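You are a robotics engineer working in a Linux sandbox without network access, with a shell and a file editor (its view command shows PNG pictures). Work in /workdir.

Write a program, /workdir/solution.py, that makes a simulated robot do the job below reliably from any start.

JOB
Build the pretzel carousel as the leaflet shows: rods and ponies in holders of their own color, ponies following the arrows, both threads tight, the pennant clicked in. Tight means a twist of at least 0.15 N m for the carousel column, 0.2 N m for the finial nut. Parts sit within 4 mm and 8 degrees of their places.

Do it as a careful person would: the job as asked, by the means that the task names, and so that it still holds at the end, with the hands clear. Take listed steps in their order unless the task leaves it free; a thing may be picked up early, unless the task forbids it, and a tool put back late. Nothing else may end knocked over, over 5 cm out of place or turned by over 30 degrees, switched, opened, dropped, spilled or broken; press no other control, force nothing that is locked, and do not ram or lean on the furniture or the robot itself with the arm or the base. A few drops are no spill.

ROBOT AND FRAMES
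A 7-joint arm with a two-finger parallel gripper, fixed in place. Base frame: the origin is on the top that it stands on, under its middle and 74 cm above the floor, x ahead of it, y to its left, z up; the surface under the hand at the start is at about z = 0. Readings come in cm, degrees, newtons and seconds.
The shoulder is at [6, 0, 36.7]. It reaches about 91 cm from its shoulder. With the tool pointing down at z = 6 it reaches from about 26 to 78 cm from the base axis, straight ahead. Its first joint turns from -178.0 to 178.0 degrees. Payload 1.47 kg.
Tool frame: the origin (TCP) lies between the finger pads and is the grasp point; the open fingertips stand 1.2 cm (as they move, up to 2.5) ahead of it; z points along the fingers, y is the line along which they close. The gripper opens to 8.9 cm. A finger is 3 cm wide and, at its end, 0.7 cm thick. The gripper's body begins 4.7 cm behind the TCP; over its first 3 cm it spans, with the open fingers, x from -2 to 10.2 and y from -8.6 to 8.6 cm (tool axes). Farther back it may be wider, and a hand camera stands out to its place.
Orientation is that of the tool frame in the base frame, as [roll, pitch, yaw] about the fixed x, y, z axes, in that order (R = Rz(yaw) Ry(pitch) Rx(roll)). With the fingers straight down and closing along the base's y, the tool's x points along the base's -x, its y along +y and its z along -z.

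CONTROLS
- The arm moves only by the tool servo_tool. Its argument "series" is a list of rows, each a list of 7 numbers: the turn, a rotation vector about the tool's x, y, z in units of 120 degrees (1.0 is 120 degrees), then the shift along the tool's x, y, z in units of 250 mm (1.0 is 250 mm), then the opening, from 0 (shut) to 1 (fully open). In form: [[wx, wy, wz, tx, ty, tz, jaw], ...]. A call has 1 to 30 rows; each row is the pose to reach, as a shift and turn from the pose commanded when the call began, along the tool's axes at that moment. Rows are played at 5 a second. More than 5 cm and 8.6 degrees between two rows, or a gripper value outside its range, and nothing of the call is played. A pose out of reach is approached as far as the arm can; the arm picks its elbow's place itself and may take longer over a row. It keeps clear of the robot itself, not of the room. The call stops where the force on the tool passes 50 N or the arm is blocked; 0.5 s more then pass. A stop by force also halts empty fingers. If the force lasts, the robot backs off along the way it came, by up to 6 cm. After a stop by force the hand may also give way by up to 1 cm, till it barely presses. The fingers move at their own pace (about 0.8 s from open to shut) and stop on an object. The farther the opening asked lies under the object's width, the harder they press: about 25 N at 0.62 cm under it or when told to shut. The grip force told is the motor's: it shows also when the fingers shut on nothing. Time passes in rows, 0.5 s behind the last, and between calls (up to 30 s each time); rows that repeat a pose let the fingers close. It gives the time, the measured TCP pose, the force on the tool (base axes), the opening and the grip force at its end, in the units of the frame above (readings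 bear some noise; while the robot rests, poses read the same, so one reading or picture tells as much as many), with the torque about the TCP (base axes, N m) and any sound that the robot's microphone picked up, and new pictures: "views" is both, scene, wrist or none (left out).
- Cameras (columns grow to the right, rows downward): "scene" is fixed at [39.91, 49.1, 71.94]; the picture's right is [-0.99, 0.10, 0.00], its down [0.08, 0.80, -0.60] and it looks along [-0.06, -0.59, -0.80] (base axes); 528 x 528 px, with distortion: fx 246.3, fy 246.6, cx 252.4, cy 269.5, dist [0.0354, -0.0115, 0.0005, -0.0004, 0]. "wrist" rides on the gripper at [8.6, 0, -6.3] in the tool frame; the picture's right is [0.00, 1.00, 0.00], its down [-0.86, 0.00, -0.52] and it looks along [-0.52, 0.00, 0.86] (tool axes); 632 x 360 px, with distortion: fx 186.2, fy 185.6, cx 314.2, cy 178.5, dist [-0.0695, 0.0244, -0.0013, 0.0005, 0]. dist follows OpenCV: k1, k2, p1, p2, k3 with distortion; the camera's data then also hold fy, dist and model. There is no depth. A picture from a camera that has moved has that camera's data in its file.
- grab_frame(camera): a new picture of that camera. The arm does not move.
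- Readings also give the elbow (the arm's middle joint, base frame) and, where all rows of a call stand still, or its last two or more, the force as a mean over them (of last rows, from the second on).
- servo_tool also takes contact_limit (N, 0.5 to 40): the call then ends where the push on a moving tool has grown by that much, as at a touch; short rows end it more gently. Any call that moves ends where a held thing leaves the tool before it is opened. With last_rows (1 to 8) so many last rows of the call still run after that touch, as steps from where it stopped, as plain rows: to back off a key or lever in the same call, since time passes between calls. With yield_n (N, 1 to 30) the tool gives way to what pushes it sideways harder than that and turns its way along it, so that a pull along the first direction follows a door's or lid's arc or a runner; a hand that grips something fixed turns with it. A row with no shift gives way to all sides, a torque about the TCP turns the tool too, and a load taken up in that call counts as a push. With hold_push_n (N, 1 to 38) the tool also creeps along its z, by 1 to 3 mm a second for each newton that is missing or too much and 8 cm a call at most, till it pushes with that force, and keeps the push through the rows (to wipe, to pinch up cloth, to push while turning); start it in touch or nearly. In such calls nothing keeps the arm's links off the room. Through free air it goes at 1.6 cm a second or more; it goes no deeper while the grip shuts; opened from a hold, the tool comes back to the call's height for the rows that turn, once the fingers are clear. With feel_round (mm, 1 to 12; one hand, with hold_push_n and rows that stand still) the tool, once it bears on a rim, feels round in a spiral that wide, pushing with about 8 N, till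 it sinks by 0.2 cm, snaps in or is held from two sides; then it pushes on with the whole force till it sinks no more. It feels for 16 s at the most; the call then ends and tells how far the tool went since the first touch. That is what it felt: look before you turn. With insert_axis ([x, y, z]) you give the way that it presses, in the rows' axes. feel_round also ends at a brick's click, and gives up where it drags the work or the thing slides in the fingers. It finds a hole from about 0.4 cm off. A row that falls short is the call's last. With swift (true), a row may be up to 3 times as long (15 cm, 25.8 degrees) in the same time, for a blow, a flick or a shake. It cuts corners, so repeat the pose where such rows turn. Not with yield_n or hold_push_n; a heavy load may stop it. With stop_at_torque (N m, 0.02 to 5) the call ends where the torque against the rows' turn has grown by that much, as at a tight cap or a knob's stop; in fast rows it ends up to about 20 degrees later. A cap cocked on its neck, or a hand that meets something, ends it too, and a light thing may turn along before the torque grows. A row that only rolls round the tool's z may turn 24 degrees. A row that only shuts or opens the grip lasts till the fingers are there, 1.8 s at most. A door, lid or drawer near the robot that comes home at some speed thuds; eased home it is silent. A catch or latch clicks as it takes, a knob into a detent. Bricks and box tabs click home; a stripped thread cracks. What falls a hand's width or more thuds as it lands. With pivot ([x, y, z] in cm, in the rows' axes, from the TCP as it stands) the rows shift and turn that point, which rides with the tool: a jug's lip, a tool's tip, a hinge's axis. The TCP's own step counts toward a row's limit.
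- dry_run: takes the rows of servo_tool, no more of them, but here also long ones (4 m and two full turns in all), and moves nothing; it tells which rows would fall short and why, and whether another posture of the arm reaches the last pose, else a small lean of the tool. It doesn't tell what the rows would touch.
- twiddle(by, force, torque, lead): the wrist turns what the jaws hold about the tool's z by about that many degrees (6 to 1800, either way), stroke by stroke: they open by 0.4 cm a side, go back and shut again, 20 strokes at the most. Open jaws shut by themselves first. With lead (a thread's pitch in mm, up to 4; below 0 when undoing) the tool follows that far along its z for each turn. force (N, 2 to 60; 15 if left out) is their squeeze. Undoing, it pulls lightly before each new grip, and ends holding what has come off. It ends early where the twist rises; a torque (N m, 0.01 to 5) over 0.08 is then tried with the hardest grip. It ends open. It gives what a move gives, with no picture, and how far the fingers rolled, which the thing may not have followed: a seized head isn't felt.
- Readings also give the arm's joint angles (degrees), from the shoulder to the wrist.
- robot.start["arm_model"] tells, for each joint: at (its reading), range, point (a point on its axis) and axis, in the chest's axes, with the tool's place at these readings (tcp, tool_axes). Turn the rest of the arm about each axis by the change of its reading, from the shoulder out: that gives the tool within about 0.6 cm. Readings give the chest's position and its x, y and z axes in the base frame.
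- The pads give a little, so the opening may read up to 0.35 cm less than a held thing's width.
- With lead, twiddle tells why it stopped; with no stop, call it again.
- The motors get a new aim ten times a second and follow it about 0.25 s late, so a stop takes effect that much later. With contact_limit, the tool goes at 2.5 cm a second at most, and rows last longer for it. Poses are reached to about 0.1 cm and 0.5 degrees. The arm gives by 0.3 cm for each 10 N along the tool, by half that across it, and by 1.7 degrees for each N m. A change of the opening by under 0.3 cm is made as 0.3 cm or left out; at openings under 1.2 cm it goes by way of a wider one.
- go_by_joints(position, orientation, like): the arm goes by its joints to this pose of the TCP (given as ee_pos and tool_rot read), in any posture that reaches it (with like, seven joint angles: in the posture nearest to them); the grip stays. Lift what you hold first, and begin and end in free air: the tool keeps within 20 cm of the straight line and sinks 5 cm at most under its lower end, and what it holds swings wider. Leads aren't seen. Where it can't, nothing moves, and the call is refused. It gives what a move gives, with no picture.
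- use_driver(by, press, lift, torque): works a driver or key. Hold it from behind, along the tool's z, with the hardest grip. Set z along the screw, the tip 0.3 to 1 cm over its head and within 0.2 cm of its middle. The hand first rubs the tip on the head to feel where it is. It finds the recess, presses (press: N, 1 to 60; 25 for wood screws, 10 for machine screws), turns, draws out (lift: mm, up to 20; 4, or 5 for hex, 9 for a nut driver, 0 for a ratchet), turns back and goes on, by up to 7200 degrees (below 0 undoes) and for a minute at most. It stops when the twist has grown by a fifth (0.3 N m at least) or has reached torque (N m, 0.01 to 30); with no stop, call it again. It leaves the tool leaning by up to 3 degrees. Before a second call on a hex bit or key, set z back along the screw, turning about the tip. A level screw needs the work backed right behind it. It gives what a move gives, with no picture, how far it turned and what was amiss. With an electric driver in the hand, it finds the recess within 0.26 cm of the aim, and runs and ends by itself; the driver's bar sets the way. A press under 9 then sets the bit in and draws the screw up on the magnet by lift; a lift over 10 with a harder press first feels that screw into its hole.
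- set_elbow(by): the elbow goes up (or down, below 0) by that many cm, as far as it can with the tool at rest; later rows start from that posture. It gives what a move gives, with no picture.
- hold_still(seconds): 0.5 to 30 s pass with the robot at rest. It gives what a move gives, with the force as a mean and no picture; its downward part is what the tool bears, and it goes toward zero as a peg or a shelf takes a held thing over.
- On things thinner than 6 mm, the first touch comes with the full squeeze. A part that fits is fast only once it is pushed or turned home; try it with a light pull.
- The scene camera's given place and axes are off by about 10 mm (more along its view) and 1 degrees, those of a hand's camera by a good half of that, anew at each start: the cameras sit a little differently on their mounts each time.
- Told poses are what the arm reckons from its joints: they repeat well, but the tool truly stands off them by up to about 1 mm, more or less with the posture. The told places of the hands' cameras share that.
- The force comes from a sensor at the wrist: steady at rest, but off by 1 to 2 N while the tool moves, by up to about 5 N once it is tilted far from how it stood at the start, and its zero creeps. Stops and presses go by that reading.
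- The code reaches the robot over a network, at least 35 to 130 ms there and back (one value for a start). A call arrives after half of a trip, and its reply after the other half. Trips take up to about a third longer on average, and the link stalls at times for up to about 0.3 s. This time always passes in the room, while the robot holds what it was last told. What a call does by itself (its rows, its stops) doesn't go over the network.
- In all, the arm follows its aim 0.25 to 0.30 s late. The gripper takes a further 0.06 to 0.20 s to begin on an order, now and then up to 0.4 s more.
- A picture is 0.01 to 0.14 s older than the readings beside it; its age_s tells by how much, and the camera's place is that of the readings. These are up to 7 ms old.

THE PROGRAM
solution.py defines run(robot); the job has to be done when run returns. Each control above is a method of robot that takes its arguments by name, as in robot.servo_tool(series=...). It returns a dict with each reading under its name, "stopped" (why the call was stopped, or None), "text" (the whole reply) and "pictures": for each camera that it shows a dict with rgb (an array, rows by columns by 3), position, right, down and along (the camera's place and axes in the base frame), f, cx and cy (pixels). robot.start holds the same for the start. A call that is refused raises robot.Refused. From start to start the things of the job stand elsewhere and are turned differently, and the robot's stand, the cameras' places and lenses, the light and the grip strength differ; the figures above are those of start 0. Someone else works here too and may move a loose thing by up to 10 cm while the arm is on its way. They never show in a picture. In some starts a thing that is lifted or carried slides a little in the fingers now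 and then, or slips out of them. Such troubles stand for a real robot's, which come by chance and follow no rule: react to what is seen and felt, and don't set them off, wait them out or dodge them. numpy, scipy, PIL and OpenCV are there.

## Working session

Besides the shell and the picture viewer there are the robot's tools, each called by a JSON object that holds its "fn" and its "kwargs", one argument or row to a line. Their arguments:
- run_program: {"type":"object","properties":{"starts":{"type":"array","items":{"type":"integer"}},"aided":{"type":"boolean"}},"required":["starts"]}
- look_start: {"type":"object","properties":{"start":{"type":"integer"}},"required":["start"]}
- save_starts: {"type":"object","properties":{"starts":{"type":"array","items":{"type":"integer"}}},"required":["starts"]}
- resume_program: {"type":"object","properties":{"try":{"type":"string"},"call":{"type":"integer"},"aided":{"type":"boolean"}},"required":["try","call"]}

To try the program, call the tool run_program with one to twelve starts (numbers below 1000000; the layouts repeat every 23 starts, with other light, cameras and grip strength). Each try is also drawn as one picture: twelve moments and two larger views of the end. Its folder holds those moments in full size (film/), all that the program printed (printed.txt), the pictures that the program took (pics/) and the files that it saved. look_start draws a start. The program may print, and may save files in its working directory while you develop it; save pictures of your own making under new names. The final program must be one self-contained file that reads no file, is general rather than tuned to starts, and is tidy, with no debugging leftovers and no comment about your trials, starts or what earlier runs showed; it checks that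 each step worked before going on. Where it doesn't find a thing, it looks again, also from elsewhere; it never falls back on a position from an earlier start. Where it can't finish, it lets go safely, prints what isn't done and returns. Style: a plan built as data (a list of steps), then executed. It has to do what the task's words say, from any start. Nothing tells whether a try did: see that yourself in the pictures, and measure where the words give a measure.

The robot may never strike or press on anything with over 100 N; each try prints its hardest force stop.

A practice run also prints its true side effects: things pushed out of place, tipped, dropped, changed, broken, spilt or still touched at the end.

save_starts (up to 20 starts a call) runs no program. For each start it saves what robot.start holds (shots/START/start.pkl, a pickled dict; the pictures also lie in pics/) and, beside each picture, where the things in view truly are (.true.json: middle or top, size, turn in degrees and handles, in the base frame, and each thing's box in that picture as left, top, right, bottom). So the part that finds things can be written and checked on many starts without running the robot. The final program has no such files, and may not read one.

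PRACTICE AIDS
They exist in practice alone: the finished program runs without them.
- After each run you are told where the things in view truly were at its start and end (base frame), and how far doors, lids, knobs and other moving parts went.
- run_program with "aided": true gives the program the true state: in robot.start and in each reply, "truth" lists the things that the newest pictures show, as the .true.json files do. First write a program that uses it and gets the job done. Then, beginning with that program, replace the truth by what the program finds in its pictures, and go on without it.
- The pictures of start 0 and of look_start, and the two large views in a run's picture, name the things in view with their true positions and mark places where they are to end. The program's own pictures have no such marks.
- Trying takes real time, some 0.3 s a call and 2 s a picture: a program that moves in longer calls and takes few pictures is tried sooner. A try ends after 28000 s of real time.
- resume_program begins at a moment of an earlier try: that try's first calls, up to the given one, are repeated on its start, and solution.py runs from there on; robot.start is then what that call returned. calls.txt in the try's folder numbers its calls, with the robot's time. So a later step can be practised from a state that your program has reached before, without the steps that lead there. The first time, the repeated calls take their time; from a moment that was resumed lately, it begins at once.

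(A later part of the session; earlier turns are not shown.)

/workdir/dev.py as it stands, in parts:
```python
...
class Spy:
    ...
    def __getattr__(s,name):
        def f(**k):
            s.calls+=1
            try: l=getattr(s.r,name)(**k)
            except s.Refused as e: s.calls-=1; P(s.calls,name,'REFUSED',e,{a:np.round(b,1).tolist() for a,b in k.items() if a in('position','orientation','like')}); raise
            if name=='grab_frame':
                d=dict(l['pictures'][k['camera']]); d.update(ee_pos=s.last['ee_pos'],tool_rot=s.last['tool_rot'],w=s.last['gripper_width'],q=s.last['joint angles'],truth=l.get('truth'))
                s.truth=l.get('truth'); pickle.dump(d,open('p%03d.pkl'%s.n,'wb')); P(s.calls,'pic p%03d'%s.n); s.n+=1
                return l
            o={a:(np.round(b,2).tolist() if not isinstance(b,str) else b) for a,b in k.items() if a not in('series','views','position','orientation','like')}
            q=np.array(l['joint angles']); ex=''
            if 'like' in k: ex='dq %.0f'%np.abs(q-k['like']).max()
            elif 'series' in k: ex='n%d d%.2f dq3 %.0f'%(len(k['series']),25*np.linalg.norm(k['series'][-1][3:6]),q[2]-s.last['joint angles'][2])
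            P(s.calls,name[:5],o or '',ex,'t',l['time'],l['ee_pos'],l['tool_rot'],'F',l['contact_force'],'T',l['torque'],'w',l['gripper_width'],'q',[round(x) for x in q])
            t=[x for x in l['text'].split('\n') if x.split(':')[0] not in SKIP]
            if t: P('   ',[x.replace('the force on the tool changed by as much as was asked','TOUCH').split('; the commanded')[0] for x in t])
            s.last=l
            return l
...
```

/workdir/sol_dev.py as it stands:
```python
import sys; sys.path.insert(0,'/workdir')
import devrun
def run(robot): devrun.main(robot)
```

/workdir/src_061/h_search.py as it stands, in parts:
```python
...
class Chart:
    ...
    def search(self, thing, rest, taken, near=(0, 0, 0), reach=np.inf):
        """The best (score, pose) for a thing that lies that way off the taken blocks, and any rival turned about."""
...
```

View /workdir/runs/062_start1067/film.png

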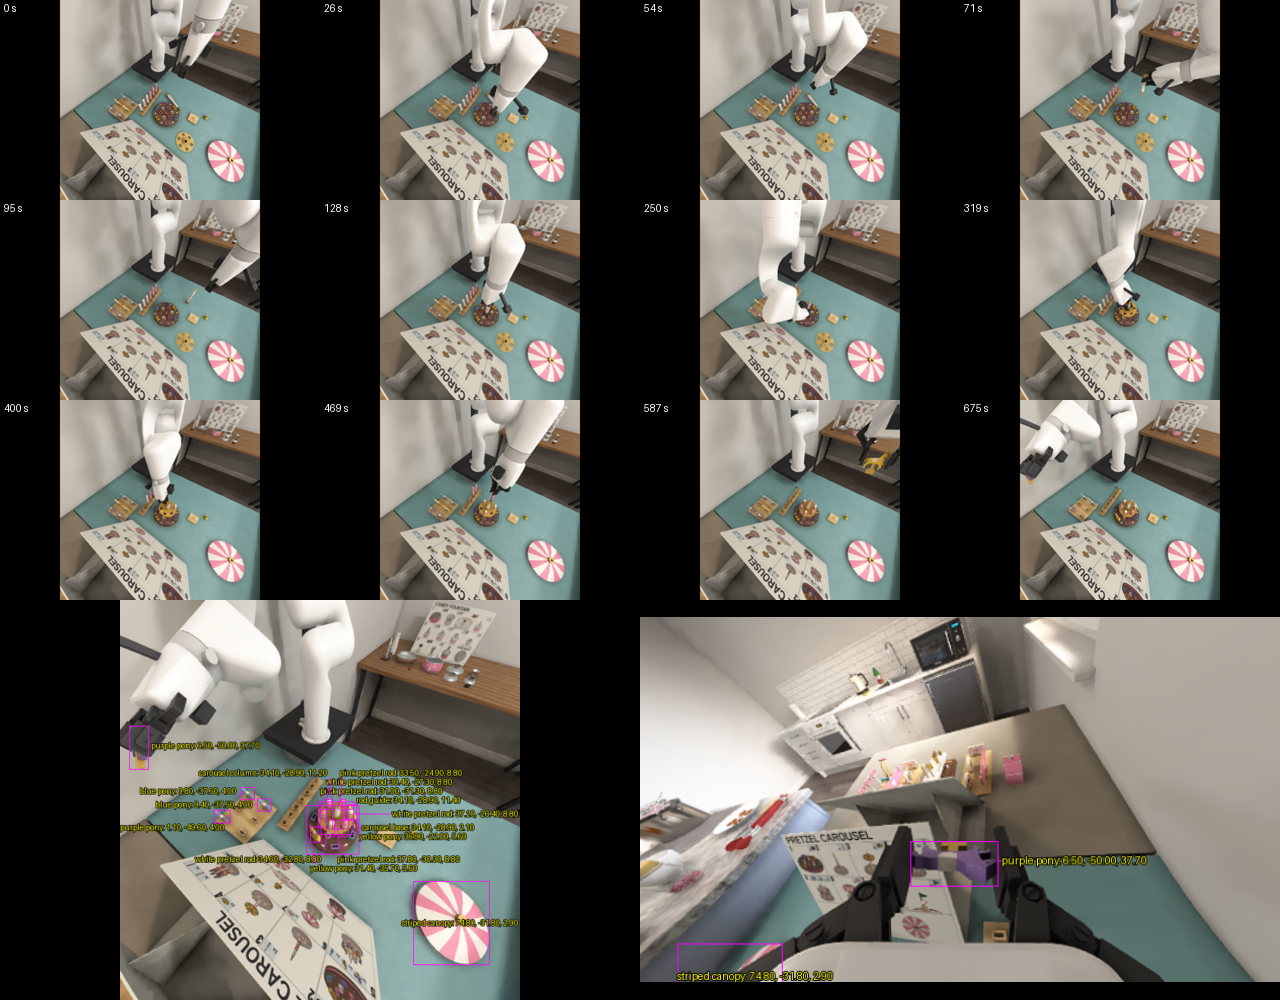

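```bash
cd /workdir && for f in 016_start21 032_start22 035_start3 047_start1031 047_start1034; do echo == $f; grep -B2 "leant" runs/$f/log.txt | cut -c1-260 | head -8; done; echo; cat runs/0{3,4,5}*/log.txt | grep -o "go_by.* dq [0-9]*" | awk '{d=$NF; b=(d<3)?0:(d<6)?3:(d<10)?6:(d<20)?10:(d<35)?20:35; c[b]++} END{for(k in c) print k,c[k]}' | sort -n; grep -c REFUSED runs/0{4,5}*/log.txt | grep -v ":0"
```

```text
== 016_start21
    ['mean force: [0.16, -0.07, 0.0]']
servo  t 249.1 [25.85, -0.1, 16.0] [179.6, -0.6, -50.0] F [0.2, -0.3, -0.4] T [0.05, 0.03, -0.01] w 1.32 27.5 q [22, -46, -34, 180, -36, 46, 73]
    ['the forearm leant on something, up to 81 N', 'hardest press of base, trunk or arm so far: 81 N', 'stopped in row 4: the arm was blocked (forearm on something outside); the commanded pose is now the measured one']
servo  t 251.3 [25.83, -0.23, 17.17] [179.5, -0.7, -49.9] F [0.3, -0.1, -0.2] T [0.02, 0.05, 0.0] w 1.32 27.8 q [20, -49, -32, 180, -33, 49, 71]
    ['the forearm leant on something, up to 62 N', 'hardest press of base, trunk or arm so far: 81 N', 'stopped in row 2: the arm was blocked (forearm on something outside); the commanded pose is now the measured one']
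== 032_start22
## step 5: there is no free way [599s]
282 go_by  dq 14 t 594.8 [33.28, 4.52, 30.95] [-179.2, 29.9, 151.8] F [-0.2, 0.5, -0.1] T [-0.08, -0.03, -0.02] w 5.28 q [57, -64, -24, 167, -54, 73, -92]
    ['the upper arm leant on something, up to 38 N', 'stopped: the arm was blocked']
--
294 servo  n1 d0.00 dq3 0 t 612.3 [31.84, 9.38, 17.57] [-180.0, 29.8, 170.9] F [-0.3, 0.3, -0.2] T [-0.05, -0.06, -0.02] w 6.47 q [42, -35, -28, 179, -84, 27, -80]
295 go_by  dq 1 t 614.4 [47.39, -8.08, 47.25] [172.2, 57.6, 165.2] F [-0.5, 0.5, -0.6] T [-0.06, -0.11, -0.06] w 6.47 q [17, -51, -32, 155, -54, 16, -143]
    ['the forearm leant on something, up to 19 N']
296 go_by  dq 1 t 615.8 [25.0, -20.4, 13.95] [179.8, 15.1, 144.7] F [-0.3, 0.6, 0.1] T [-0.08, -0.05, 0.0] w 6.47 q [-10, -21, -60, 174, -65, 10, -152]
== 035_start3
201 pic p041
202 servo  n4 d7.00 dq3 7 t 314.5 [20.0, 12.3, 20.26] [160.4, 20.9, 1.8] F [-0.2, 0.4, -0.1] T [-0.06, -0.03, 0.04] w 5.17 q [34, -20, 9, 158, 1, 70, 36]
    ['the wrist leant on something, up to 50 N', 'stopped in row 4: the arm was blocked']
203 servo  n6 d13.58 dq3 -13 t 316.2 [23.58, -0.81, 20.33] [160.7, 21.0, 1.9] F [-0.2, 0.8, 0.0] T [-0.12, -0.03, 0.06] w 5.17 q [18, -28, -4, 165, -17, 69, 20]
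    ['the wrist leant on something, up to 5 N']
--
206 servo  n6 d6.00 dq3 -0 t 321.3 [21.71, 5.94, 20.27] [160.7, 21.1, 1.8] F [-0.3, 0.6, -0.2] T [-0.09, -0.04, 0.05] w 5.17 q [26, -26, 4, 163, -6, 70, 28]
207 servo  n4 d7.00 dq3 7 t 322.6 [19.77, 12.52, 20.22] [160.8, 21.1, 1.4] F [-0.1, 0.5, -0.2] T [-0.08, -0.01, 0.04] w 5.17 q [33, -20, 11, 158, 2, 70, 36]
== 047_start1031
495 servo {'contact_limit': 7.0} n2 d1.72 dq3 1 t 1223.4 [16.89, 21.94, 7.91] [173.6, -26.1, -142.8] F [-0.9, 0.0, 0.8] T [0.04, -0.16, 0.03] w 4.61 q [66, 40, -21, 126, -147, -48, -18]
496 servo {'contact_limit': 4.0} n6 d1.80 dq3 1 t 1225.3 [16.9, 22.02, 6.16] [173.5, -26.0, -142.8] F [-0.9, -0.3, 0.9] T [0.08, -0.16, 0.01] w 4.61 q [65, 42, -20, 124, -146, -46, -20]
    ['the forearm leant on something, up to 5 N']
497 servo  n1 d0.00 dq3 0 t 1226.7 [16.93, 21.98, 6.14] [173.6, -26.0, -142.9] F [-0.6, -0.5, 0.6] T [0.05, -0.14, 0.02] w 0.59 q [65, 42, -20, 124, -146, -46, -20]
    ['the forearm leant on something, up to 5 N']
498 servo  n3 d1.80 dq3 -1 t 1228.0 [16.87, 21.96, 7.92] [173.6, -26.1, -142.9] F [-0.7, 0.1, 0.7] T [0.03, -0.11, 0.03] w 0.59 q [66, 40, -21, 125, -147, -48, -18]
    ['the forearm leant on something, up to 5 N']
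== 047_start1034
679 servo {'contact_limit': 7.0} n2 d1.90 dq3 19 t 1856.4 [21.93, -27.92, 7.05] [-179.8, 14.9, 147.6] F [2.4, -0.1, 0.2] T [0.02, 0.33, -0.03] w 6.49 q [-108, 23, 26, 149, -118, -2, -114]
680 servo {'contact_limit': 4.0} n5 d1.60 dq3 6 t 1859.1 [22.79, -27.1, 5.73] [-179.4, 15.1, 148.3] F [2.0, -0.6, 0.0] T [0.03, 0.29, -0.03] w 6.49 q [-112, 27, 32, 149, -124, 3, -108]
    ['the forearm leant on something, up to 68 N', 'stopped in row 5: the arm was blocked (forearm on something outside)']
--
741 servo {'contact_limit': 7.0} n2 d1.90 dq3 22 t 1990.6 [21.89, -28.12, 7.07] [-179.9, 14.9, 147.8] F [2.3, -0.3, 0.5] T [0.04, 0.34, -0.03] w 6.45 q [-109, 23, 27, 150, -115, -2, -118]
742 servo {'contact_limit': 4.0} n6 d1.60 dq3 7 t 1993.2 [22.74, -27.3, 5.97] [-179.1, 15.1, 148.3] F [1.9, -0.9, 0.3] T [0.07, 0.32, -0.03] w 6.49 q [-114, 26, 34, 149, -121, 4, -111]
    ['the forearm leant on something, up to 56 N', 'stopped in row 6: the arm was blocked (forearm on something outside)']

0 9370
3 2926
6 821
10 316
20 61
35 15
runs/040_start10/log.txt:3
runs/040_start13/log.txt:3
runs/040_start20/log.txt:5
runs/040_start5/log.txt:7
runs/041_start230/log.txt:7
runs/041_start231/log.txt:8
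runs/041_start232/log.txt:4
runs/041_start233/log.txt:2
runs/041_start234/log.txt:14
runs/041_start235/log.txt:35
runs/041_start236/log.txt:1
runs/041_start237/log.txt:2
runs/041_start238/log.txt:3
runs/041_start239/log.txt:4
runs/041_start240/log.txt:3
runs/041_start241/log.txt:4
runs/042_start240/log.txt:2
runs/042_start242/log.txt:2
runs/042_start243/log.txt:2
runs/042_start244/log.txt:5
runs/042_start245/log.txt:17
runs/042_start246/log.txt:6
runs/042_start247/log.txt:11
runs/042_start248/log.txt:6
runs/042_start249/log.txt:17
runs/042_start250/log.txt:6
runs/042_start251/log.txt:28
runs/042_start252/log.txt:21
runs/043_start243/log.txt:4
runs/043_start245/log.txt:2
runs/043_start249/log.txt:9
runs/043_start251/log.txt:6
runs/047_start1025/log.txt:1
runs/047_start1026/log.txt:15
runs/047_start1029/log.txt:13
runs/047_start1031/log.txt:9
runs/047_start1034/log.txt:7
runs/050_start1022/log.txt:2
runs/051_start2300/log.txt:7
runs/051_start2312/log.txt:6
runs/051_start2313/log.txt:3
runs/051_start2314/log.txt:7
runs/051_start2317/log.txt:13
runs/051_start2319/log.txt:5
runs/051_start2322/log.txt:9
runs/058_start1036/log.txt:6
runs/059_start1036/log.txt:8
runs/059_start1039/log.txt:13
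runs/059_start1040/log.txt:11
runs/059_start1042/log.txt:3
runs/059_start2312/log.txt:2
runs/059_start2317/log.txt:12
runs/059_start2318/log.txt:4
runs/059_start2322/log.txt:8
```

```bash
cd /workdir && cat > t_dq.py <<'EOF'
import glob,re,sys
import numpy as np
rows=[]
for f in sorted(glob.glob('runs/0[45]*/log.txt')):
    prev=None; L=open(f).read().splitlines()
    for i,l in enumerate(L):
        m=re.search(r' q (\[[^\]]*\])$',l)
        if not m: continue
        q=eval(m.group(1)); d=re.search(r'go_by.* dq (\d+)',l)
        if d and prev: rows.append((int(d.group(1)),f[5:-8].replace('_start',':'),l.split()[0],prev,q,'REF' if 'REFUSED' in L[i-1] else '', 'via' if 'go_by' in L[min(i+1,len(L)-1)] else 'end'))
        prev=q
if __name__=='__main__':
    for r in sorted(rows,reverse=True)[:40]: print(*r)
    print(len(rows))
EOF
python3 t_dq.py; cat runs/0[45]*/log.txt | grep REFUSED | sed -E 's/^[0-9]+ //; s/\{.*//; s/[0-9.]+/N/g' | sort | uniq -c | sort -rn | head
```

```text
154 041:232 354 [38, 26, -1, 108, 30, 34, 111] [26, 29, 3, 101, 26, 51, 76]  end
80 050:1014 11 [90, -48, -5, 154, 8, 62, -70] [4, -47, -41, 79, 32, 140, -165]  via
80 040:20 1089 [-10, 17, 2, 103, -29, 36, 52] [92, 59, -85, 132, -25, -82, 53]  via
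63 059:1042 468 [-73, 18, -2, 119, 2, 42, 3] [-76, 18, -4, 124, 8, 32, -30]  end
59 040:20 1090 [92, 59, -85, 132, -25, -82, 53] [87, 54, -59, 138, -20, -83, 29]  end
48 041:238 40 [2, 0, 3, 141, 92, -27, 26] [3, 0, 4, 139, 118, -57, 27]  via
43 041:231 436 [-50, -26, -2, 158, -1, 44, 8] [-55, -22, 4, 164, 12, 30, -37]  end
40 040:20 88 [22, -1, -14, 123, 0, 57, -12] [-9, 0, -40, 122, 0, 57, -14]  end
39 051:2306 448 [-34, 2, 12, 131, 0, 46, -57] [1, 1, 39, 134, -1, 45, 10]  end
37 041:236 435 [29, 1, 11, 134, 0, 45, 14] [8, 0, -9, 130, 5, 86, 3]  via
35 059:2318 682 [-81, -6, -12, 174, -39, -19, 14] [-47, -1, -6, 155, -128, -39, 44]  end
35 047:1034 675 [-43, -2, -21, 142, -84, 12, -35] [-46, 0, -25, 139, -162, -30, -52]  end
32 059:1036 402 [-50, 6, 0, 130, 5, 59, 9] [-46, -1, 1, 133, 62, 21, 49]  via
32 050:1014 12 [4, -47, -41, 79, 32, 140, -165] [107, -65, 10, 86, 12, 108, -120]  via
32 042:244 86 [-5, -1, 6, 124, 0, 57, 86] [21, -1, 32, 123, 0, 58, 93]  end
31 059:2312 900 [20, 4, 10, 124, -38, 59, 113] [41, 0, 31, 127, -31, 69, 127]  end
31 047:1031 294 [58, 1, -14, 144, -25, -26, -56] [36, 1, -29, 137, -164, -30, -42]  end
30 059:2312 857 [21, 4, 9, 124, -38, 59, 112] [42, 0, 30, 127, -31, 69, 127]  end
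30 059:2312 814 [22, 3, 9, 124, -38, 59, 113] [42, 0, 29, 127, -31, 69, 127]  end
30 047:1034 737 [-38, -2, -26, 141, -83, 13, -36] [-41, 0, -30, 138, -162, -31, -52]  end
30 041:233 312 [-3, -12, 1, 155, -1, 48, -14] [-11, -2, -1, 149, -1, 42, -14]  end
30 041:233 294 [14, -24, 2, 160, 3, 59, 4] [0, -19, 0, 151, 2, 62, 6]  end
29 042:249 276 [60, 1, -16, 145, -28, -26, -53] [38, 1, -31, 137, -164, -30, -42]  end
29 041:240 570 [35, -4, 2, 134, -4, 48, -122] [12, 12, 0, 124, 8, 55, -126]  end
29 041:236 425 [-97, 0, 4, 133, 0, 47, -133] [-57, 1, 31, 133, -1, 46, -60]  via
28 041:236 488 [-38, -4, -47, 119, 2, 72, 82] [-42, -1, -28, 140, 3, 47, 18]  end
27 059:1039 759 [-108, 10, -2, 177, -16, -37, -4] [-101, 0, 5, 150, -95, -33, 54]  via
26 051:2300 8 [7, -7, 2, 120, -24, 88, 134] [30, 2, 26, 112, -28, 83, 124]  end
26 047:1029 423 [-59, -4, -4, 142, -2, 57, -11] [-61, -1, -6, 141, -83, 15, -22]  via
26 047:1029 368 [-61, -5, -1, 143, -2, 56, -10] [-63, 0, -5, 142, -80, 15, -25]  via
26 042:247 344 [-60, -4, -2, 143, -2, 57, -9] [-62, 0, -5, 142, -80, 16, -25]  via
25 059:1039 522 [-117, 3, 48, 148, -1, 35, -168] [-85, 2, 23, 152, 4, 2, -61]  via
25 042:252 468 [-57, -5, -3, 143, -4, 56, -21] [-60, -1, -7, 140, -81, 12, -38]  via
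25 042:247 486 [-34, -8, -31, 138, -70, 26, -38] [-36, 1, -35, 139, -166, -26, -32]  end
25 042:247 437 [-60, -4, -3, 142, -2, 57, -11] [-62, 0, -6, 142, -79, 16, -27]  via
25 042:247 391 [-59, -5, -3, 143, -3, 57, -10] [-61, 0, -6, 142, -80, 16, -26]  via
24 042:251 6 [-24, 7, -2, 106, 31, 78, -114] [-45, -2, -24, 114, 23, 88, -134]  end
24 042:246 332 [-14, -13, -4, 132, 11, 54, 13] [19, -2, 24, 142, -20, 56, -38]  end
24 041:238 39 [1, 0, 2, 141, 67, 4, 24] [2, 0, 3, 141, 92, -27, 26] REF via
24 041:238 38 [-1, -1, 0, 143, 16, 65, 20] [1, 0, 2, 141, 67, 4, 24]  via
9753
    413 go_by_joints REFUSED it found no way there; nothing moved 
```

```bash
cd /workdir && python3 - <<'EOF'
s=open('dev.py').read()
s=s.replace("ex='dq %.0f'%np.abs(q-k['like']).max()","ex='dq %.0f like(%s)'%(np.abs(q-k['like']).max(),','.join('%.1f'%x for x in k['like']))")
open('dev.py','w').write(s)
EOF
cp sol_dev.py solution.py
```

```text
(no output)
```

{"fn": "run_program", "kwargs": {
  "starts": [1067,1053,1059,1066],
  "aided": true
}}

```text
start 1067: the program ran to its end; ended at 1175 s after 521 calls; force stops 0; side effects: none; picture: runs/064_start1067/film.png
truly, at the start (base frame, cm): carousel base middle [34.1, -28.9, 2.1], turned -172.0 degrees; rod guide middle [53.3, -36.8, 1.0], turned 161.0 degrees; pink pretzel rod middle [17.8, -19.0, 7.4], turned 5.0 degrees; white pretzel rod middle [18.7, -30.4, 7.4], turned 5.0 degrees; pink pretzel rod middle [18.1, -22.8, 7.4], turned 5.0 degrees; white pretzel rod middle [19.0, -34.2, 7.4], turned 5.0 degrees; pink pretzel rod middle [18.4, -26.6, 7.4], turned 5.0 degrees; white pretzel rod middle [19.3, -38.0, 7.4], turned 5.0 degrees; blue pony middle [9.6, -37.4, 4.0], turned -179.0 degrees; yellow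 pony middle [9.7, -43.4, 4.0], turned -179.0 degrees; purple pony middle [9.8, -49.4, 4.0], turned -179.0 degrees; blue pony middle [1.0, -37.6, 4.0], turned -179.0 degrees; yellow pony middle [1.1, -43.6, 4.0], turned -179.0 degrees; purple pony middle [1.2, -49.6, 4.0], turned -179.0 degrees; striped canopy middle [74.8, -31.8, 2.9], turned 129.0 degrees; carousel column middle [33.4, -16.8, 1.1], turned -23.0 degrees
truly, at the end (base frame, cm): carousel base middle [34.1, -28.9, 2.1], turned -172.0 degrees; yellow pony middle [31.4, -35.8, 5.6], turned -23.0 degrees; purple pony middle [29.6, -23.0, 5.6], turned -142.0 degrees; yellow pony middle [36.9, -22.0, 5.6], turned 158.0 degrees; purple pony middle [38.7, -34.7, 5.6], turned 38.0 degrees; striped canopy middle [34.1, -28.9, 15.9], turned 124.0 degrees; finial nut middle [34.1, -28.9, 20.2], turned 167.0 degrees; pennant middle [35.8, -28.6, 22.7], turned 9.0 degrees; rod holder middle [18.4, -26.4, 1.5], turned -175.0 degrees; peg block middle [51.5, -20.0, 1.2], turned -180.0 degrees
prepared
done: make room round the base
done: screw on the column
done: seat the rod guide
done: seat the white rod
done: seat the white rod
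done: seat the white rod
done: seat the pink rod
done: seat the pink rod
done: seat the pink rod
done: seat the yellow pony
done: seat the yellow pony
done: seat the purple pony
done: seat the purple pony
done: seat the blue pony
done: seat the blue pony
done: look over the base
done: seat the canopy
done: screw on the finial nut
done: click in the pennant
done: look over the base

start 1053: the program ran to its end; ended at 1486 s after 696 calls; force stops 0; side effects: none; picture: runs/064_start1053/film.png
truly, at the start (base frame, cm): carousel base middle [37.8, -2.5, 2.1], turned -135.0 degrees; rod guide middle [53.1, 8.2, 1.0], turned -153.0 degrees; pink pretzel rod middle [22.0, -6.1, 7.4], turned 49.0 degrees; white pretzel rod middle [30.6, -13.5, 7.4], turned 49.0 degrees; pink pretzel rod middle [24.9, -8.6, 7.4], turned 49.0 degrees; white pretzel rod middle [33.5, -16.0, 7.4], turned 49.0 degrees; pink pretzel rod middle [27.8, -11.0, 7.4], turned 49.0 degrees; white pretzel rod middle [36.4, -18.5, 7.4], turned 49.0 degrees; blue pony middle [17.9, -18.9, 4.0], turned -156.0 degrees; yellow pony middle [20.3, -24.4, 4.0], turned -156.0 degrees; purple pony middle [22.7, -29.9, 4.0], turned -156.0 degrees; blue pony middle [10.0, -22.3, 4.0], turned -156.0 degrees; yellow pony middle [12.4, -27.8, 4.0], turned -156.0 degrees; purple pony middle [14.8, -33.3, 4.0], turned -156.0 degrees; striped canopy middle [72.3, 21.2, 2.9], turned -14.0 degrees; carousel column middle [22.2, 5.1, 1.1], turned -152.0 degrees
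truly, at the end (base frame, cm): carousel base middle [37.8, -2.5, 2.1], turned -135.0 degrees; blue pony middle [43.1, 2.8, 5.6], turned 135.0 degrees; yellow pony middle [36.0, 4.7, 5.6], turned -165.0 degrees; purple pony middle [30.6, -0.6, 5.6], turned -105.0 degrees; striped canopy middle [37.9, -2.5, 15.9], turned -32.0 degrees; finial nut middle [37.8, -2.5, 20.2], turned 80.0 degrees; pennant middle [38.7, -1.1, 22.7], turned 60.0 degrees; rod holder middle [27.7, -11.0, 1.5], turned -131.0 degrees; peg block middle [43.5, 15.2, 1.2], turned -135.0 degrees; leaflet middle [54.6, -22.1, 13.3], turned -133.0 degrees; pony board middle [15.8, -26.4, 1.1], turned -156.0 degrees
prepared
done: make room round the base
done: screw on the column
done: seat the rod guide
done: seat the white rod
done: seat the white rod
done: seat the white rod
done: seat the pink rod
done: seat the pink rod
done: seat the pink rod
done: seat the purple pony
done: seat the purple pony
done: seat the yellow pony
done: seat the yellow pony
done: seat the blue pony
done: seat the blue pony
done: look over the base
done: seat the canopy
done: screw on the finial nut
done: click in the pennant
done: look over the base

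start 1059: the program ran to its end; ended at 1275 s after 573 calls; force stops 0; side effects: none; picture: runs/064_start1059/film.png
truly, at the start (base frame, cm): carousel base middle [43.0, 6.9, 2.1], turned -141.0 degrees; rod guide middle [60.6, 15.7, 1.0], turned -141.0 degrees; pink pretzel rod middle [25.3, 1.3, 7.4], turned 40.0 degrees; white pretzel rod middle [32.6, -7.4, 7.4], turned 40.0 degrees; pink pretzel rod middle [27.7, -1.6, 7.4], turned 40.0 degrees; white pretzel rod middle [35.0, -10.4, 7.4], turned 40.0 degrees; pink pretzel rod middle [30.2, -4.5, 7.4], turned 40.0 degrees; white pretzel rod middle [37.4, -13.3, 7.4], turned 40.0 degrees; blue pony middle [26.7, -18.1, 4.0], turned -153.0 degrees; yellow pony middle [29.4, -23.5, 4.0], turned -153.0 degrees; purple pony middle [32.2, -28.8, 4.0], turned -153.0 degrees; blue pony middle [19.0, -22.0, 4.0], turned -153.0 degrees; yellow pony middle [21.8, -27.4, 4.0], turned -153.0 degrees; purple pony middle [24.5, -32.7, 4.0], turned -153.0 degrees; striped canopy middle [84.3, 20.9, 2.9], turned 115.0 degrees; carousel column middle [48.9, 32.4, 1.1], turned 15.0 degrees
truly, at the end (base frame, cm): carousel base middle [42.9, 6.9, 2.1], turned -141.0 degrees; blue pony middle [37.2, 2.3, 5.6], turned -51.0 degrees; yellow pony middle [41.8, 14.3, 5.6], turned -171.0 degrees; purple pony middle [36.0, 9.6, 5.6], turned -111.0 degrees; blue pony middle [48.7, 11.5, 5.6], turned 128.0 degrees; striped canopy middle [43.0, 6.9, 15.9], turned 157.0 degrees; finial nut middle [42.9, 6.9, 20.2], turned 158.0 degrees; pennant middle [42.7, 8.5, 22.7], turned 98.0 degrees; rod holder middle [30.0, -4.4, 1.5], turned -140.0 degrees; peg block middle [49.6, 23.1, 1.2], turned -118.0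 degrees
prepared
done: make room round the base
done: screw on the column
done: seat the rod guide
done: seat the white rod
done: seat the white rod
done: seat the white rod
done: seat the pink rod
done: seat the pink rod
done: seat the pink rod
done: seat the purple pony
done: seat the purple pony
done: seat the yellow pony
done: seat the yellow pony
done: seat the blue pony
done: seat the blue pony
done: look over the base
done: seat the canopy
done: screw on the finial nut
done: click in the pennant
done: look over the base

start 1066: the program ran to its end; ended at 1646 s after 773 calls; force stops 0; side effects: none; picture: runs/064_start1066/film.png
truly, at the start (base frame, cm): carousel base middle [40.6, 23.7, 2.1], turned 2.0 degrees; rod guide middle [20.6, 27.4, 1.0], turned -7.0 degrees; pink pretzel rod middle [58.8, 12.0, 7.4], turned -178.0 degrees; white pretzel rod middle [58.3, 23.4, 7.4], turned -178.0 degrees; pink pretzel rod middle [58.6, 15.8, 7.4], turned -178.0 degrees; white pretzel rod middle [58.2, 27.2, 7.4], turned -178.0 degrees; pink pretzel rod middle [58.5, 19.6, 7.4], turned -178.0 degrees; white pretzel rod middle [58.1, 31.0, 7.4], turned -178.0 degrees; blue pony middle [69.5, 20.4, 4.0], turned 12.0 degrees; yellow pony middle [68.3, 26.3, 4.0], turned 12.0 degrees; purple pony middle [67.1, 32.1, 4.0], turned 12.0 degrees; blue pony middle [77.9, 22.1, 4.0], turned 12.0 degrees; yellow pony middle [76.7, 28.0, 4.0], turned 12.0 degrees; purple pony middle [75.5, 33.9, 4.0], turned 12.0 degrees; striped canopy middle [-3.0, 30.9, 2.9], turned 59.0 degrees; carousel column middle [35.8, 4.2, 1.1], turned -31.0 degrees
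truly, at the end (base frame, cm): carousel base middle [40.6, 23.7, 2.1], turned 2.0 degrees; white pretzel rod middle [40.4, 27.6, 8.8], turned 137.0 degrees; pink pretzel rod middle [37.1, 25.6, 8.8], turned -178.0 degrees; yellow pony middle [44.1, 30.2, 5.6], turned 152.0 degrees; purple pony middle [36.7, 30.0, 5.6], turned -149.0 degrees; blue pony middle [33.2, 23.5, 5.6], turned -89.0 degrees; yellow pony middle [37.0, 17.2, 5.6], turned -28.0 degrees; striped canopy middle [40.6, 23.6, 15.9], turned 49.0 degrees; carousel column middle [40.6, 23.7, 11.2], turned -45.0 degrees; finial nut middle [40.6, 23.7, 20.2], turned 168.0 degrees; pennant middle [42.2, 23.8, 22.7], turned 3.0 degrees; peg block middle [23.5, 15.0, 1.2], turned 0.0 degrees; leaflet middle [40.4, 51.4, 13.3], turned -1.0 degrees
prepared
done: make room round the base
done: screw on the column
done: seat the rod guide
done: seat the pink rod
done: seat the pink rod
done: seat the pink rod
done: seat the white rod
done: seat the white rod
done: seat the white rod
done: seat the blue pony
done: seat the yellow pony
done: seat the purple pony
seat the blue pony: things don't stand as planned
seat the blue pony: things don't stand as planned
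done: seat the blue pony
seat the yellow pony: things don't stand as planned
seat the yellow pony: things don't stand as planned
seat the yellow pony: the yellow pony is not where it was
seat the yellow pony: the yellow pony is not where it was
done: seat the yellow pony
seat the purple pony: things don't stand as planned
seat the purple pony: things don't stand as planned
seat the purple pony: the purple pony is not where it was
seat the purple pony: things don't stand as planned
done: seat the purple pony
done: look over the base
done: seat the canopy
done: screw on the finial nut
done: click in the pennant
done: look over the base
```

```bash
cd /workdir && cp lib.py solution.py; grep -n -B2 -E "leant|passed|over 50|force stop" runs/064*/log.txt | cut -c1-300
```

```text
(no output)
```

```bash
cd /workdir; cmp lib.py solution.py; python3 t_stock2.py 6 runs/061_start1059 | grep peg; grep -n "##" runs/064_start1067/log.txt | sed -n 10,16p; ls runs/064_start1067/job*; awk '/## done: seat the yellow/{c++} c==2' runs/064_start1067/log.txt | grep go_by | head -8 | sed -E 's/ F .* w / w /' ; cat t_route.py | head -40
```

```text
peg block [49.9 23.2  0. ] 63 -> [49.8 23.  -0. ] 61
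394:## done: seat the pink rod [592s]
449:## done: seat the yellow pony [648s]
705:## done: seat the yellow pony [716s]
743:## done: seat the purple pony [779s]
830:## done: seat the purple pony [825s]
876:## done: seat the blue pony [869s]
921:## done: seat the blue pony [915s]
runs/064_start1067/job0028.pkl
runs/064_start1067/job0099.pkl
runs/064_start1067/job0126.pkl
runs/064_start1067/job0148.pkl
runs/064_start1067/job0169.pkl
runs/064_start1067/job0190.pkl
runs/064_start1067/job0212.pkl
runs/064_start1067/job0233.pkl
runs/064_start1067/job0255.pkl
runs/064_start1067/job0277.pkl
runs/064_start1067/job0306.pkl
runs/064_start1067/job0332.pkl
runs/064_start1067/job0356.pkl
runs/064_start1067/job0379.pkl
runs/064_start1067/job0402.pkl
runs/064_start1067/job0415.pkl
runs/064_start1067/job0440.pkl
runs/064_start1067/job0474.pkl
runs/064_start1067/job0502.pkl
308 go_by  dq 0 like(-58.2,6.9,-24.7,147.4,10.8,-3.6,-3.8) t 668.5 [9.8, -49.2, 20.39] [-179.8, -29.8, -89.2] w 6.43 q [-59, 7, -24, 147, 10, -3, -3]
317 go_by_joints REFUSED it found no way there; nothing moved {'position': [8.4, -47.4, 33.6], 'orientation': [-116.9, -66.3, -141.0], 'like': [29.1, -20.9, -126.8, 162.4, -20.3, -69.0, 7.1]}
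318 go_by  dq 2 like(-12.9,-7.0,-77.2,154.9,-4.3,-36.1,1.5) t 690.2 [7.78, -52.13, 34.66] [-166.9, -62.2, -98.5] w 5.28 q [-14, -7, -76, 155, -4, -36, 1]
319 go_by  dq 3 like(29.1,-20.9,-126.8,162.4,-20.3,-69.0,7.1) t 692.0 [8.53, -47.43, 33.6] [-116.8, -66.6, -141.0] w 5.28 q [26, -23, -124, 163, -20, -69, 5]
320 go_by  dq 10 like(44.7,2.9,-123.8,152.9,-72.0,-49.9,68.6) t 694.8 [35.36, -34.06, 33.51] [-132.8, -44.8, -82.2] w 5.28 q [35, 4, -114, 153, -72, -51, 69]
321 go_by  dq 5 like(60.4,26.7,-120.9,143.4,-123.7,-30.7,130.1) t 697.6 [33.56, -26.58, 26.0] [-179.9, -29.9, -52.0] w 5.28 q [57, 30, -119, 144, -119, -34, 125]
322 go_by  dq 1 like(58.3,37.1,-120.9,166.2,-89.1,-34.8,92.3) t 699.0 [29.51, -22.71, 19.98] [179.9, -30.0, -52.0] w 5.28 q [57, 38, -120, 166, -88, -36, 92]
334 go_by  dq 2 like(59.2,43.3,-130.7,158.9,-106.5,-46.7,107.9) t 719.6 [29.47, -22.58, 25.94] [-175.6, -30.8, -53.8] w 6.43 q [57, 45, -130, 160, -105, -49, 106]
import sys,re,glob,time,devrun,lib
from lib import *
d=sys.argv[1]; fs=sorted(glob.glob(d+'/s[0-9][0-9][0-9].pkl')); res={0:[],3.0:[]}
E=[devrun.load(f) for f in fs[20:]]
for e,n in zip(E,E[1:]):
    b=n.arm.joints
    if np.abs(b-e.arm.joints).max()<20 or e.arm.guests or n.arm.guests: continue
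    if not(e.mover.fits(b) and e.mover.fits(e.arm.joints)): continue
    for W in res:
        lib.WIDE_BERTH=W; t=time.time(); st=e.mover.stops(n.arm.T,b,0); t=time.time()-t
        if st is None: res[W].append((t,-1,9)); continue
        P=[e.arm.joints]+st+[b]; bl=bulk(e.scene.others()); R=e.mover.riders(); g=9
        for p,q in zip(P,P[1:]):
            Q=e.motion.swing(p,q)
            if len(Q)>30: g=min(g,min(bl.gap(moved_balls(T,R)) for T in e.motion.kin.forward(Q[int(.15*len(Q)):int(.85*len(Q))])))
        res[W].append((t,len(st),g))
for W,r in res.items():
    r=np.array(r); print(d[-13:],W,len(r),'time mean %.2f max %.1f'%(r[:,0].mean(),r[:,0].max()),'stops',r[:,1].clip(0).sum(),'none',(r[:,1]<0).sum(),'gaps',np.sort(r[:,2])[:8].round(1))
```

```bash
cd /workdir && cat src/m_plan.py
```

```text
# ---------------------------------------------------------------- choosing grips

# 'path' runs from the tool's pose at the thing by way of the gate, where the load is free, into the open.
Stance = collections.namedtuple("Stance", "path posture turn")
Move = collections.namedtuple("Move", "cost grip seat stances")

# Costs: of a move that needs no second thought, of a new grip, of shifting the base, of a step that can't be done.
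EASY, REGRIP, SHIFT, NO_WAY = 8.0, 4.0, 3.0, 100.0
HOVER = 4.5


def awkwardness(T, shoulder):
    """How far a place is from the handiest distance to the arm."""
    return abs(norm((T[:3, 3] - shoulder)[:2]) - 45)


class Stances:
    """The ways to hold a thing at one place, by grip and turn. They are worked out only as far as they matter."""

    def __init__(self, planner, thing, grips, seat=None, near=None):
        self.motion, self.thing = planner.motion, thing
        self.blocks = planner.scene.obstacles(thing.family())
        self.lift = (seat or thing.seat or Seat(None, None)).lift
        self.spins = bool(seat and seat.spins)
        places = [(turn, seat_pose(seat, turn)) for turn in seat.turns] if seat else [(0, thing.T)]
        known, self.ways = {}, []
        self.index = np.zeros((len(grips), len(places)), int)
        for (i, grip), (j, (turn, T)) in itertools.product(enumerate(grips), enumerate(places)):
            key = (grip.opening, *np.round((T @ grip.pose)[:3].ravel() + 1e-4, 2))
            if key not in known:
                known[key] = len(self.ways)
                self.ways.append((grip, T))
            self.index[i, j] = known[key]
        self.turns = [turn for turn, _ in places]
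        tools = [T @ grip.pose for grip, T in self.ways]
        self.postures = [sorted(((strain + planner.mistrust(tool) + (0 if near is None else norm(q - near) / 150), q)
                                 for strain, q in options), key=first)
                         for tool, options in zip(tools, self.motion.postures(tools))]
        self.cost = np.array([options[0][0] if options else np.inf for options in self.postures])
        self.cramp, self.paths = {}, {}

    def work_out(self, k):
        """Takes way k one stage further; tells whether it was already worked out in full."""
        if k in self.paths:
            return True
        if k not in self.cramp:
            self.cramp[k] = self.crampedness(*self.ways[k])
        else:
            path = self.way_out(*self.ways[k], self.postures[k][0][1])
            if path:
                self.paths[k] = path
            else:
                del self.postures[k][0]
        self.cost[k] = self.postures[k][0][0] + self.cramp[k] if self.postures[k] else np.inf
        return False

    def crampedness(self, grip, T):
        tool, own = T @ grip.pose, self.thing.shape.blocks.moved(T)
        fingers = moved_balls(tool, np.r_[finger_balls(grip.opening), finger_balls(grip.width)])
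        palm = np.r_[palm_balls(grip.opening), palm_balls(grip.width)]
        finger_gap, palm_gap = self.blocks.gap(fingers), self.blocks.gap(moved_balls(tool, palm))
        if self.spins:
            palm_gap = min(self.blocks.gap(moved_balls(tool @ flat(0, 0, turn), palm)) for turn in range(0, 360, 20)) - 0.6
        palm_gap = min(palm_gap, own.gap(moved_balls(tool, palm)) + 0.2)
        if finger_gap < 0.1 - grip.brush or palm_gap < 0.4 * self.motion.caution:
            return np.inf
        return 30 * max(0, 0.1 - finger_gap) + 2 * max(0, 1 - finger_gap / 0.6) + 2 * max(0, 1 - palm_gap / 1.5)

    def way_out(self, grip, T, q):
        """The path and its last posture, if it is free both for the open hand and for the loaded one.
        On a path that runs sideways, the open fingers have to keep well off the thing itself."""
        tool = T @ grip.pose
        load = moved_balls(inv(grip.pose), self.thing.shape.balls)
        empty, shut, loaded = hand_balls(grip.opening), hand_balls(grip.width), hand_balls(grip.width, load)
        own = self.thing.shape.blocks.moved(T)
        around = self.blocks + own
        up = T[:3, 2] if self.lift >= OUT_OF_GUIDE else UP
        rise = [shifted(tool, h * up) for h in np.linspace(0, self.lift, math.ceil(self.lift / 1.2) + 1)]
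        outward = (tool[:3, 3] - self.motion.kin.shoulder) * (1, 1, 0)
        handier = outward / norm(outward) * np.sign(45 - norm(outward))

        def free(posture, riders, margin):
            return (self.motion.spare(posture, padded(empty, margin), around) > 0
                    and self.motion.spare(posture, padded(riders, margin), self.blocks) > 0)

        slants = [(climb * UP + aside * handier, 0.4) for climb, aside in ((0.8, 0.6), (0.6, 0.8))]
        for direction, leeway in [(UP, 0), (-tool[:3, 2], 0)] + slants:
            poses = rise + [shifted(rise[-1], s * direction) for s in np.arange(1.2, 20, 1.2)]
            passed = []
            for k, (pose, posture) in enumerate(zip(poses, self.motion.along(q, poses))):
                grazes = k >= len(rise) and own.gap(moved_balls(pose, finger_balls(grip.opening))) < leeway - grip.brush
                if grazes or not free(posture, loaded if k >= len(rise) else shut, 0.05 - grip.brush):
                    break
                passed.append((pose, posture))
                if lowest(pose, loaded) > CRUISE and k >= len(rise) and free(posture, loaded, TRAVEL_MARGIN):
                    break
            if len(passed) < len(rise):
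                return None
            for pose, posture in passed[:len(rise) - 1:-1]:
                if free(posture, loaded, TRAVEL_MARGIN):
                    return [tool, rise[-1], pose], posture
        return None

    def best(self):
        """For each grip, its cheapest way so far."""
        return self.index[np.arange(len(self.index)), self.cost[self.index].argmin(axis=1)]

    def joints(self, ways):
        return np.array([self.postures[k][0][1] if self.postures[k] else np.zeros(7) for k in ways])

    def stance(self, i, k):
        return Stance(*self.paths[k], self.turns[list(self.index[i]).index(k)])


def cheapest(grips, seat, *places):
    """The cheapest grip that serves at all the places, or None. A long swing between them counts against it."""
    while grips:
        ways = [place.best() for place in places]
        total = np.array([grip.cost for grip in grips]) + sum(place.cost[k] for place, k in zip(places, ways))
        swings = np.diff([place.joints(k) for place, k in zip(places, ways)], axis=0)
        i = int(np.argmin(total + np.linalg.norm(swings, axis=2).sum(axis=0) / 90))
        if not np.isfinite(total[i]):
            break
        if all(place.work_out(k[i]) for place, k in zip(places, ways)):
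            return Move(total[i], grips[i], seat, [place.stance(i, k[i]) for place, k in zip(places, ways)])
    return None


def suited(grips, seat):
    """The grips that serve at a seat: where the thing is to be spun, only those along its axis."""
    return [grip for grip in grips if grip.pose[2, 2] < -0.998 or not seat.spins]


class Planner:
    """Chooses how to take a thing to its seat, if need be by way of another place."""

    def __init__(self, motion, scene):
        self.motion, self.scene, self.failed = motion, scene, []

    def mistrust(self, tool):
        """Extra cost for a tool pose like one that has led to trouble."""
        return 2 * sum(norm((tool - other)[:3, 3]) < 2 and turn_between(tool, other) < 12 for other in self.failed) ** 2

    def hold(self, thing, grips, seat=None, near=None):
        """How to hold a thing at a seat, or where it is."""
        return cheapest(grips, seat, Stances(self, thing, grips, seat, near))

    def at_seat(self, thing, seat, near=None):
        return self.hold(thing, suited(thing.shape.rests["upright"].grips, seat), seat, near)

    def sweep(self, thing, tool, q, opening):
        """The tool's poses as it turns clockwise about a thing's axis, as far as there is room for that."""
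        axis, blocks, hand = frame(thing.T[:3, 3]), self.scene.obstacles([thing]), palm_balls(opening)
        poses = [axis @ flat(0, 0, -angle) @ inv(axis) @ tool for angle in range(0, 37, 3)]
        postures, _ = self.motion.kin.refine([q] * len(poses), np.array(poses), range(7))
        room = np.array([self.motion.spare(posture, hand, blocks) for posture in postures])
        return poses[1:np.cumprod(room > min(0.6, room[0] - 0.3)).sum()]

    def hold_to_turn(self, thing, grips, near):
        """How to hold a thing where it is, with as much room as can be had for turning it."""
        def cost(move):
            (tool, _, _), posture, _ = move.stances[0]
            return move.cost - len(self.sweep(thing, tool, posture, move.grip.opening))

        return min(filter(None, (self.hold(thing, [grip], near=near) for grip in grips)), key=cost, default=None)

    def transfer(self, thing, seat, known, near=None):
        """How to take a thing straight to a seat. 'known' keeps the stances at both places for later calls."""
        grips, places = suited(thing.grips(), seat), []
        for place, T, joints in ((None, thing.T, near), (seat, seat_pose(seat, seat.turns[0]), None)):
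            key = (thing.rest, len(grips), place is None, T.tobytes())
            known[key] = known.get(key) or Stances(self, thing, grips, place, joints)
            places.append(known[key])
        return cheapest(grips, seat, *places)

    def stopovers(self, thing, rest):
        """Seats where a thing can be put down for a new grip; each way round counts as one where that matters."""
        shoulder, berths = self.motion.kin.shoulder, [seat for seat in thing.berths if seat.rest == rest]
        free = sorted(self.scene.vacant(berths, thing), key=lambda seat: awkwardness(seat_pose(seat), shoulder))
        if len(thing.shape.turns) == 1:
            free = [seat._replace(turns=(turn,)) for seat in free for turn in seat.turns if turn % 45 == 0]
        return free if berths else list(itertools.islice(self.scene.spots(thing, shoulder, rest), 4))

    def next_move(self, thing, seat, near=None):
        """The first move toward the seat, with a cost for the whole way; None if there is no way.
        On that way a thing may be stood up, and be put down elsewhere once as it lies and once as it stands."""
        known = {}

        def search(joints, may_shift):
            best = self.transfer(thing, seat, known, joints)
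            for rest in ["upright"] * (thing.rest != "upright") + [thing.rest] * may_shift:
                stands_up = rest != thing.rest
                for stopover in self.stopovers(thing, rest):
                    if best and best.cost < (EASY if best.seat is seat else EASY + REGRIP):
                        return best
                    move = self.transfer(thing, stopover, known, joints)
                    if not move or (best and move.cost + REGRIP >= best.cost):
                        continue
                    with in_thought([thing]):
                        thing.settle(stopover, move.stances[1].turn)
                        onward = search(None, stands_up)
                    if onward and (not best or onward.cost + REGRIP < best.cost):
                        best = move._replace(cost=max(move.cost, onward.cost) + REGRIP)
            return best

        hopeful = self.transfer(thing, seat, known, near) or (self.at_seat(thing, seat) and self.hold(thing, thing.grips()))
        return search(near, True) if hopeful else None

    def snatch(self, thing, near):
        """How to pick a loose thing up roughly where it lies askew, hemmed in or at a bad distance; the move has no seat."""
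        handy = self.scene.roomy(thing) and awkwardness(thing.T, self.motion.kin.shoulder) < 18
        if thing.host or (thing.grips() and (len(thing.shape.rests) == 1 or handy)):
            return None
        return self.hold(thing, [grip for grip in thing.shape.rough if (thing.T @ grip.pose)[2, 2] < -0.3], near=near)

    def put_down(self, thing, grip, seat, near, misses):
        """How to bring a thing that is in the hand to the seat, or else to a holder or the table. After every two
        misses one more of these is passed over; for a pony also the stalls, which are as tight as the slots."""
        choices = [[seat] if seat and suited([grip], seat) else [], self.stopovers(thing, "upright")]
        choices += [self.stopovers(thing, rest) for rest in thing.shape.rests if rest != "upright"]
        places = itertools.chain(*choices[misses // 2 * (1 + (thing.shape is PONY)):])
        return next(filter(None, (self.hold(thing, [grip], place, near) for place in places)), None)

    def lay_downs(self, thing, riders, near):
        """Tool poses and postures that hold a thing over the bare table as nearly at rest as they can, the best first."""
        name = list(thing.shape.rests)[-1]
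        ups = np.array([rest.pose[2, :3] for key, rest in thing.shape.rests.items() if key != "upright"] or [UP])
        spots = itertools.islice(self.scene.spots(thing, self.motion.kin.shoulder, name), 0, 5, 2)
        tools = [hand_pose(seat.pose[:3, 3], side, lean) @ frame(R=rot("x", roll))
                 for seat, side, lean, roll in itertools.product(spots, ROUND[::2], LEANS[:5], (0, -20, 20))]
        tools = [shifted(tool, (HOVER - lowest(tool, riders)) * UP) for tool in tools]
        options = [(strain + self.mistrust(tool) + norm(q - near) / 100 - 12 * max(ups @ (tool @ thing.local)[2, :3])
                    + 2 * lowest(tool @ thing.local, thing.shape.balls), tool, q)
                   for tool, postures in zip(tools, self.motion.postures(tools)) for strain, q in postures]
        return [option[1:] for option in sorted(options, key=first)]

    def toil(self, steps, seats_only=False, enough=np.inf):
        """How much harder than easy the steps would be, as the scene stands."""
        total = 0.0
        with in_thought([step.thing for step in steps]):
            for thing, seat in ((step.thing, step.seat) for step in steps):
                if total < enough and not seats_only:
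                    move = self.next_move(thing, seat)
                    total += max(0, move.cost - EASY - REGRIP * (move.seat is not seat)) if move else NO_WAY
                elif total < enough and (seat.spins or thing.shape is PONY):
                    move = self.at_seat(thing, seat)
                    total += max(0, move.cost - EASY / 2) if move else NO_WAY
                thing.settle(seat, seat.turns[0])
        return total

    def better_site(self, base, steps):
        """A seat for the base at which the steps are much easier than where it stands, or None."""
        bound = self.toil(steps, seats_only=True) - SHIFT
        sites = [Seat(None, base.T), *itertools.islice(self.scene.spots(base, self.motion.kin.shoulder, apart=5), 30)]
        ranked = []
        for turn, site in itertools.product((0, 20, -20, 10, -10, 30), sites):
            if bound > 0 and sum(cost < 1 for cost, _ in ranked) < 3:
                with in_thought([base]):
                    base.settle(site, turn)
                    ranked.append((self.toil(steps, True, min(bound, NO_WAY)), site._replace(turns=(turn,))))
        ranked = [site for cost, site in sorted(ranked, key=lambda rank: int(rank[0])) if cost < min(bound, NO_WAY)]
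        best, least = None, self.toil(steps) - SHIFT if ranked else 0
        for site in itertools.islice((site for site in ranked if least > 0 and self.transfer(base, site, {})), 4):
            with in_thought([base]):
                base.settle(site, site.turns[0])
                cost = self.toil(steps, enough=least)
            if cost < least:
                best, least = site, cost - SHIFT
        return best
```

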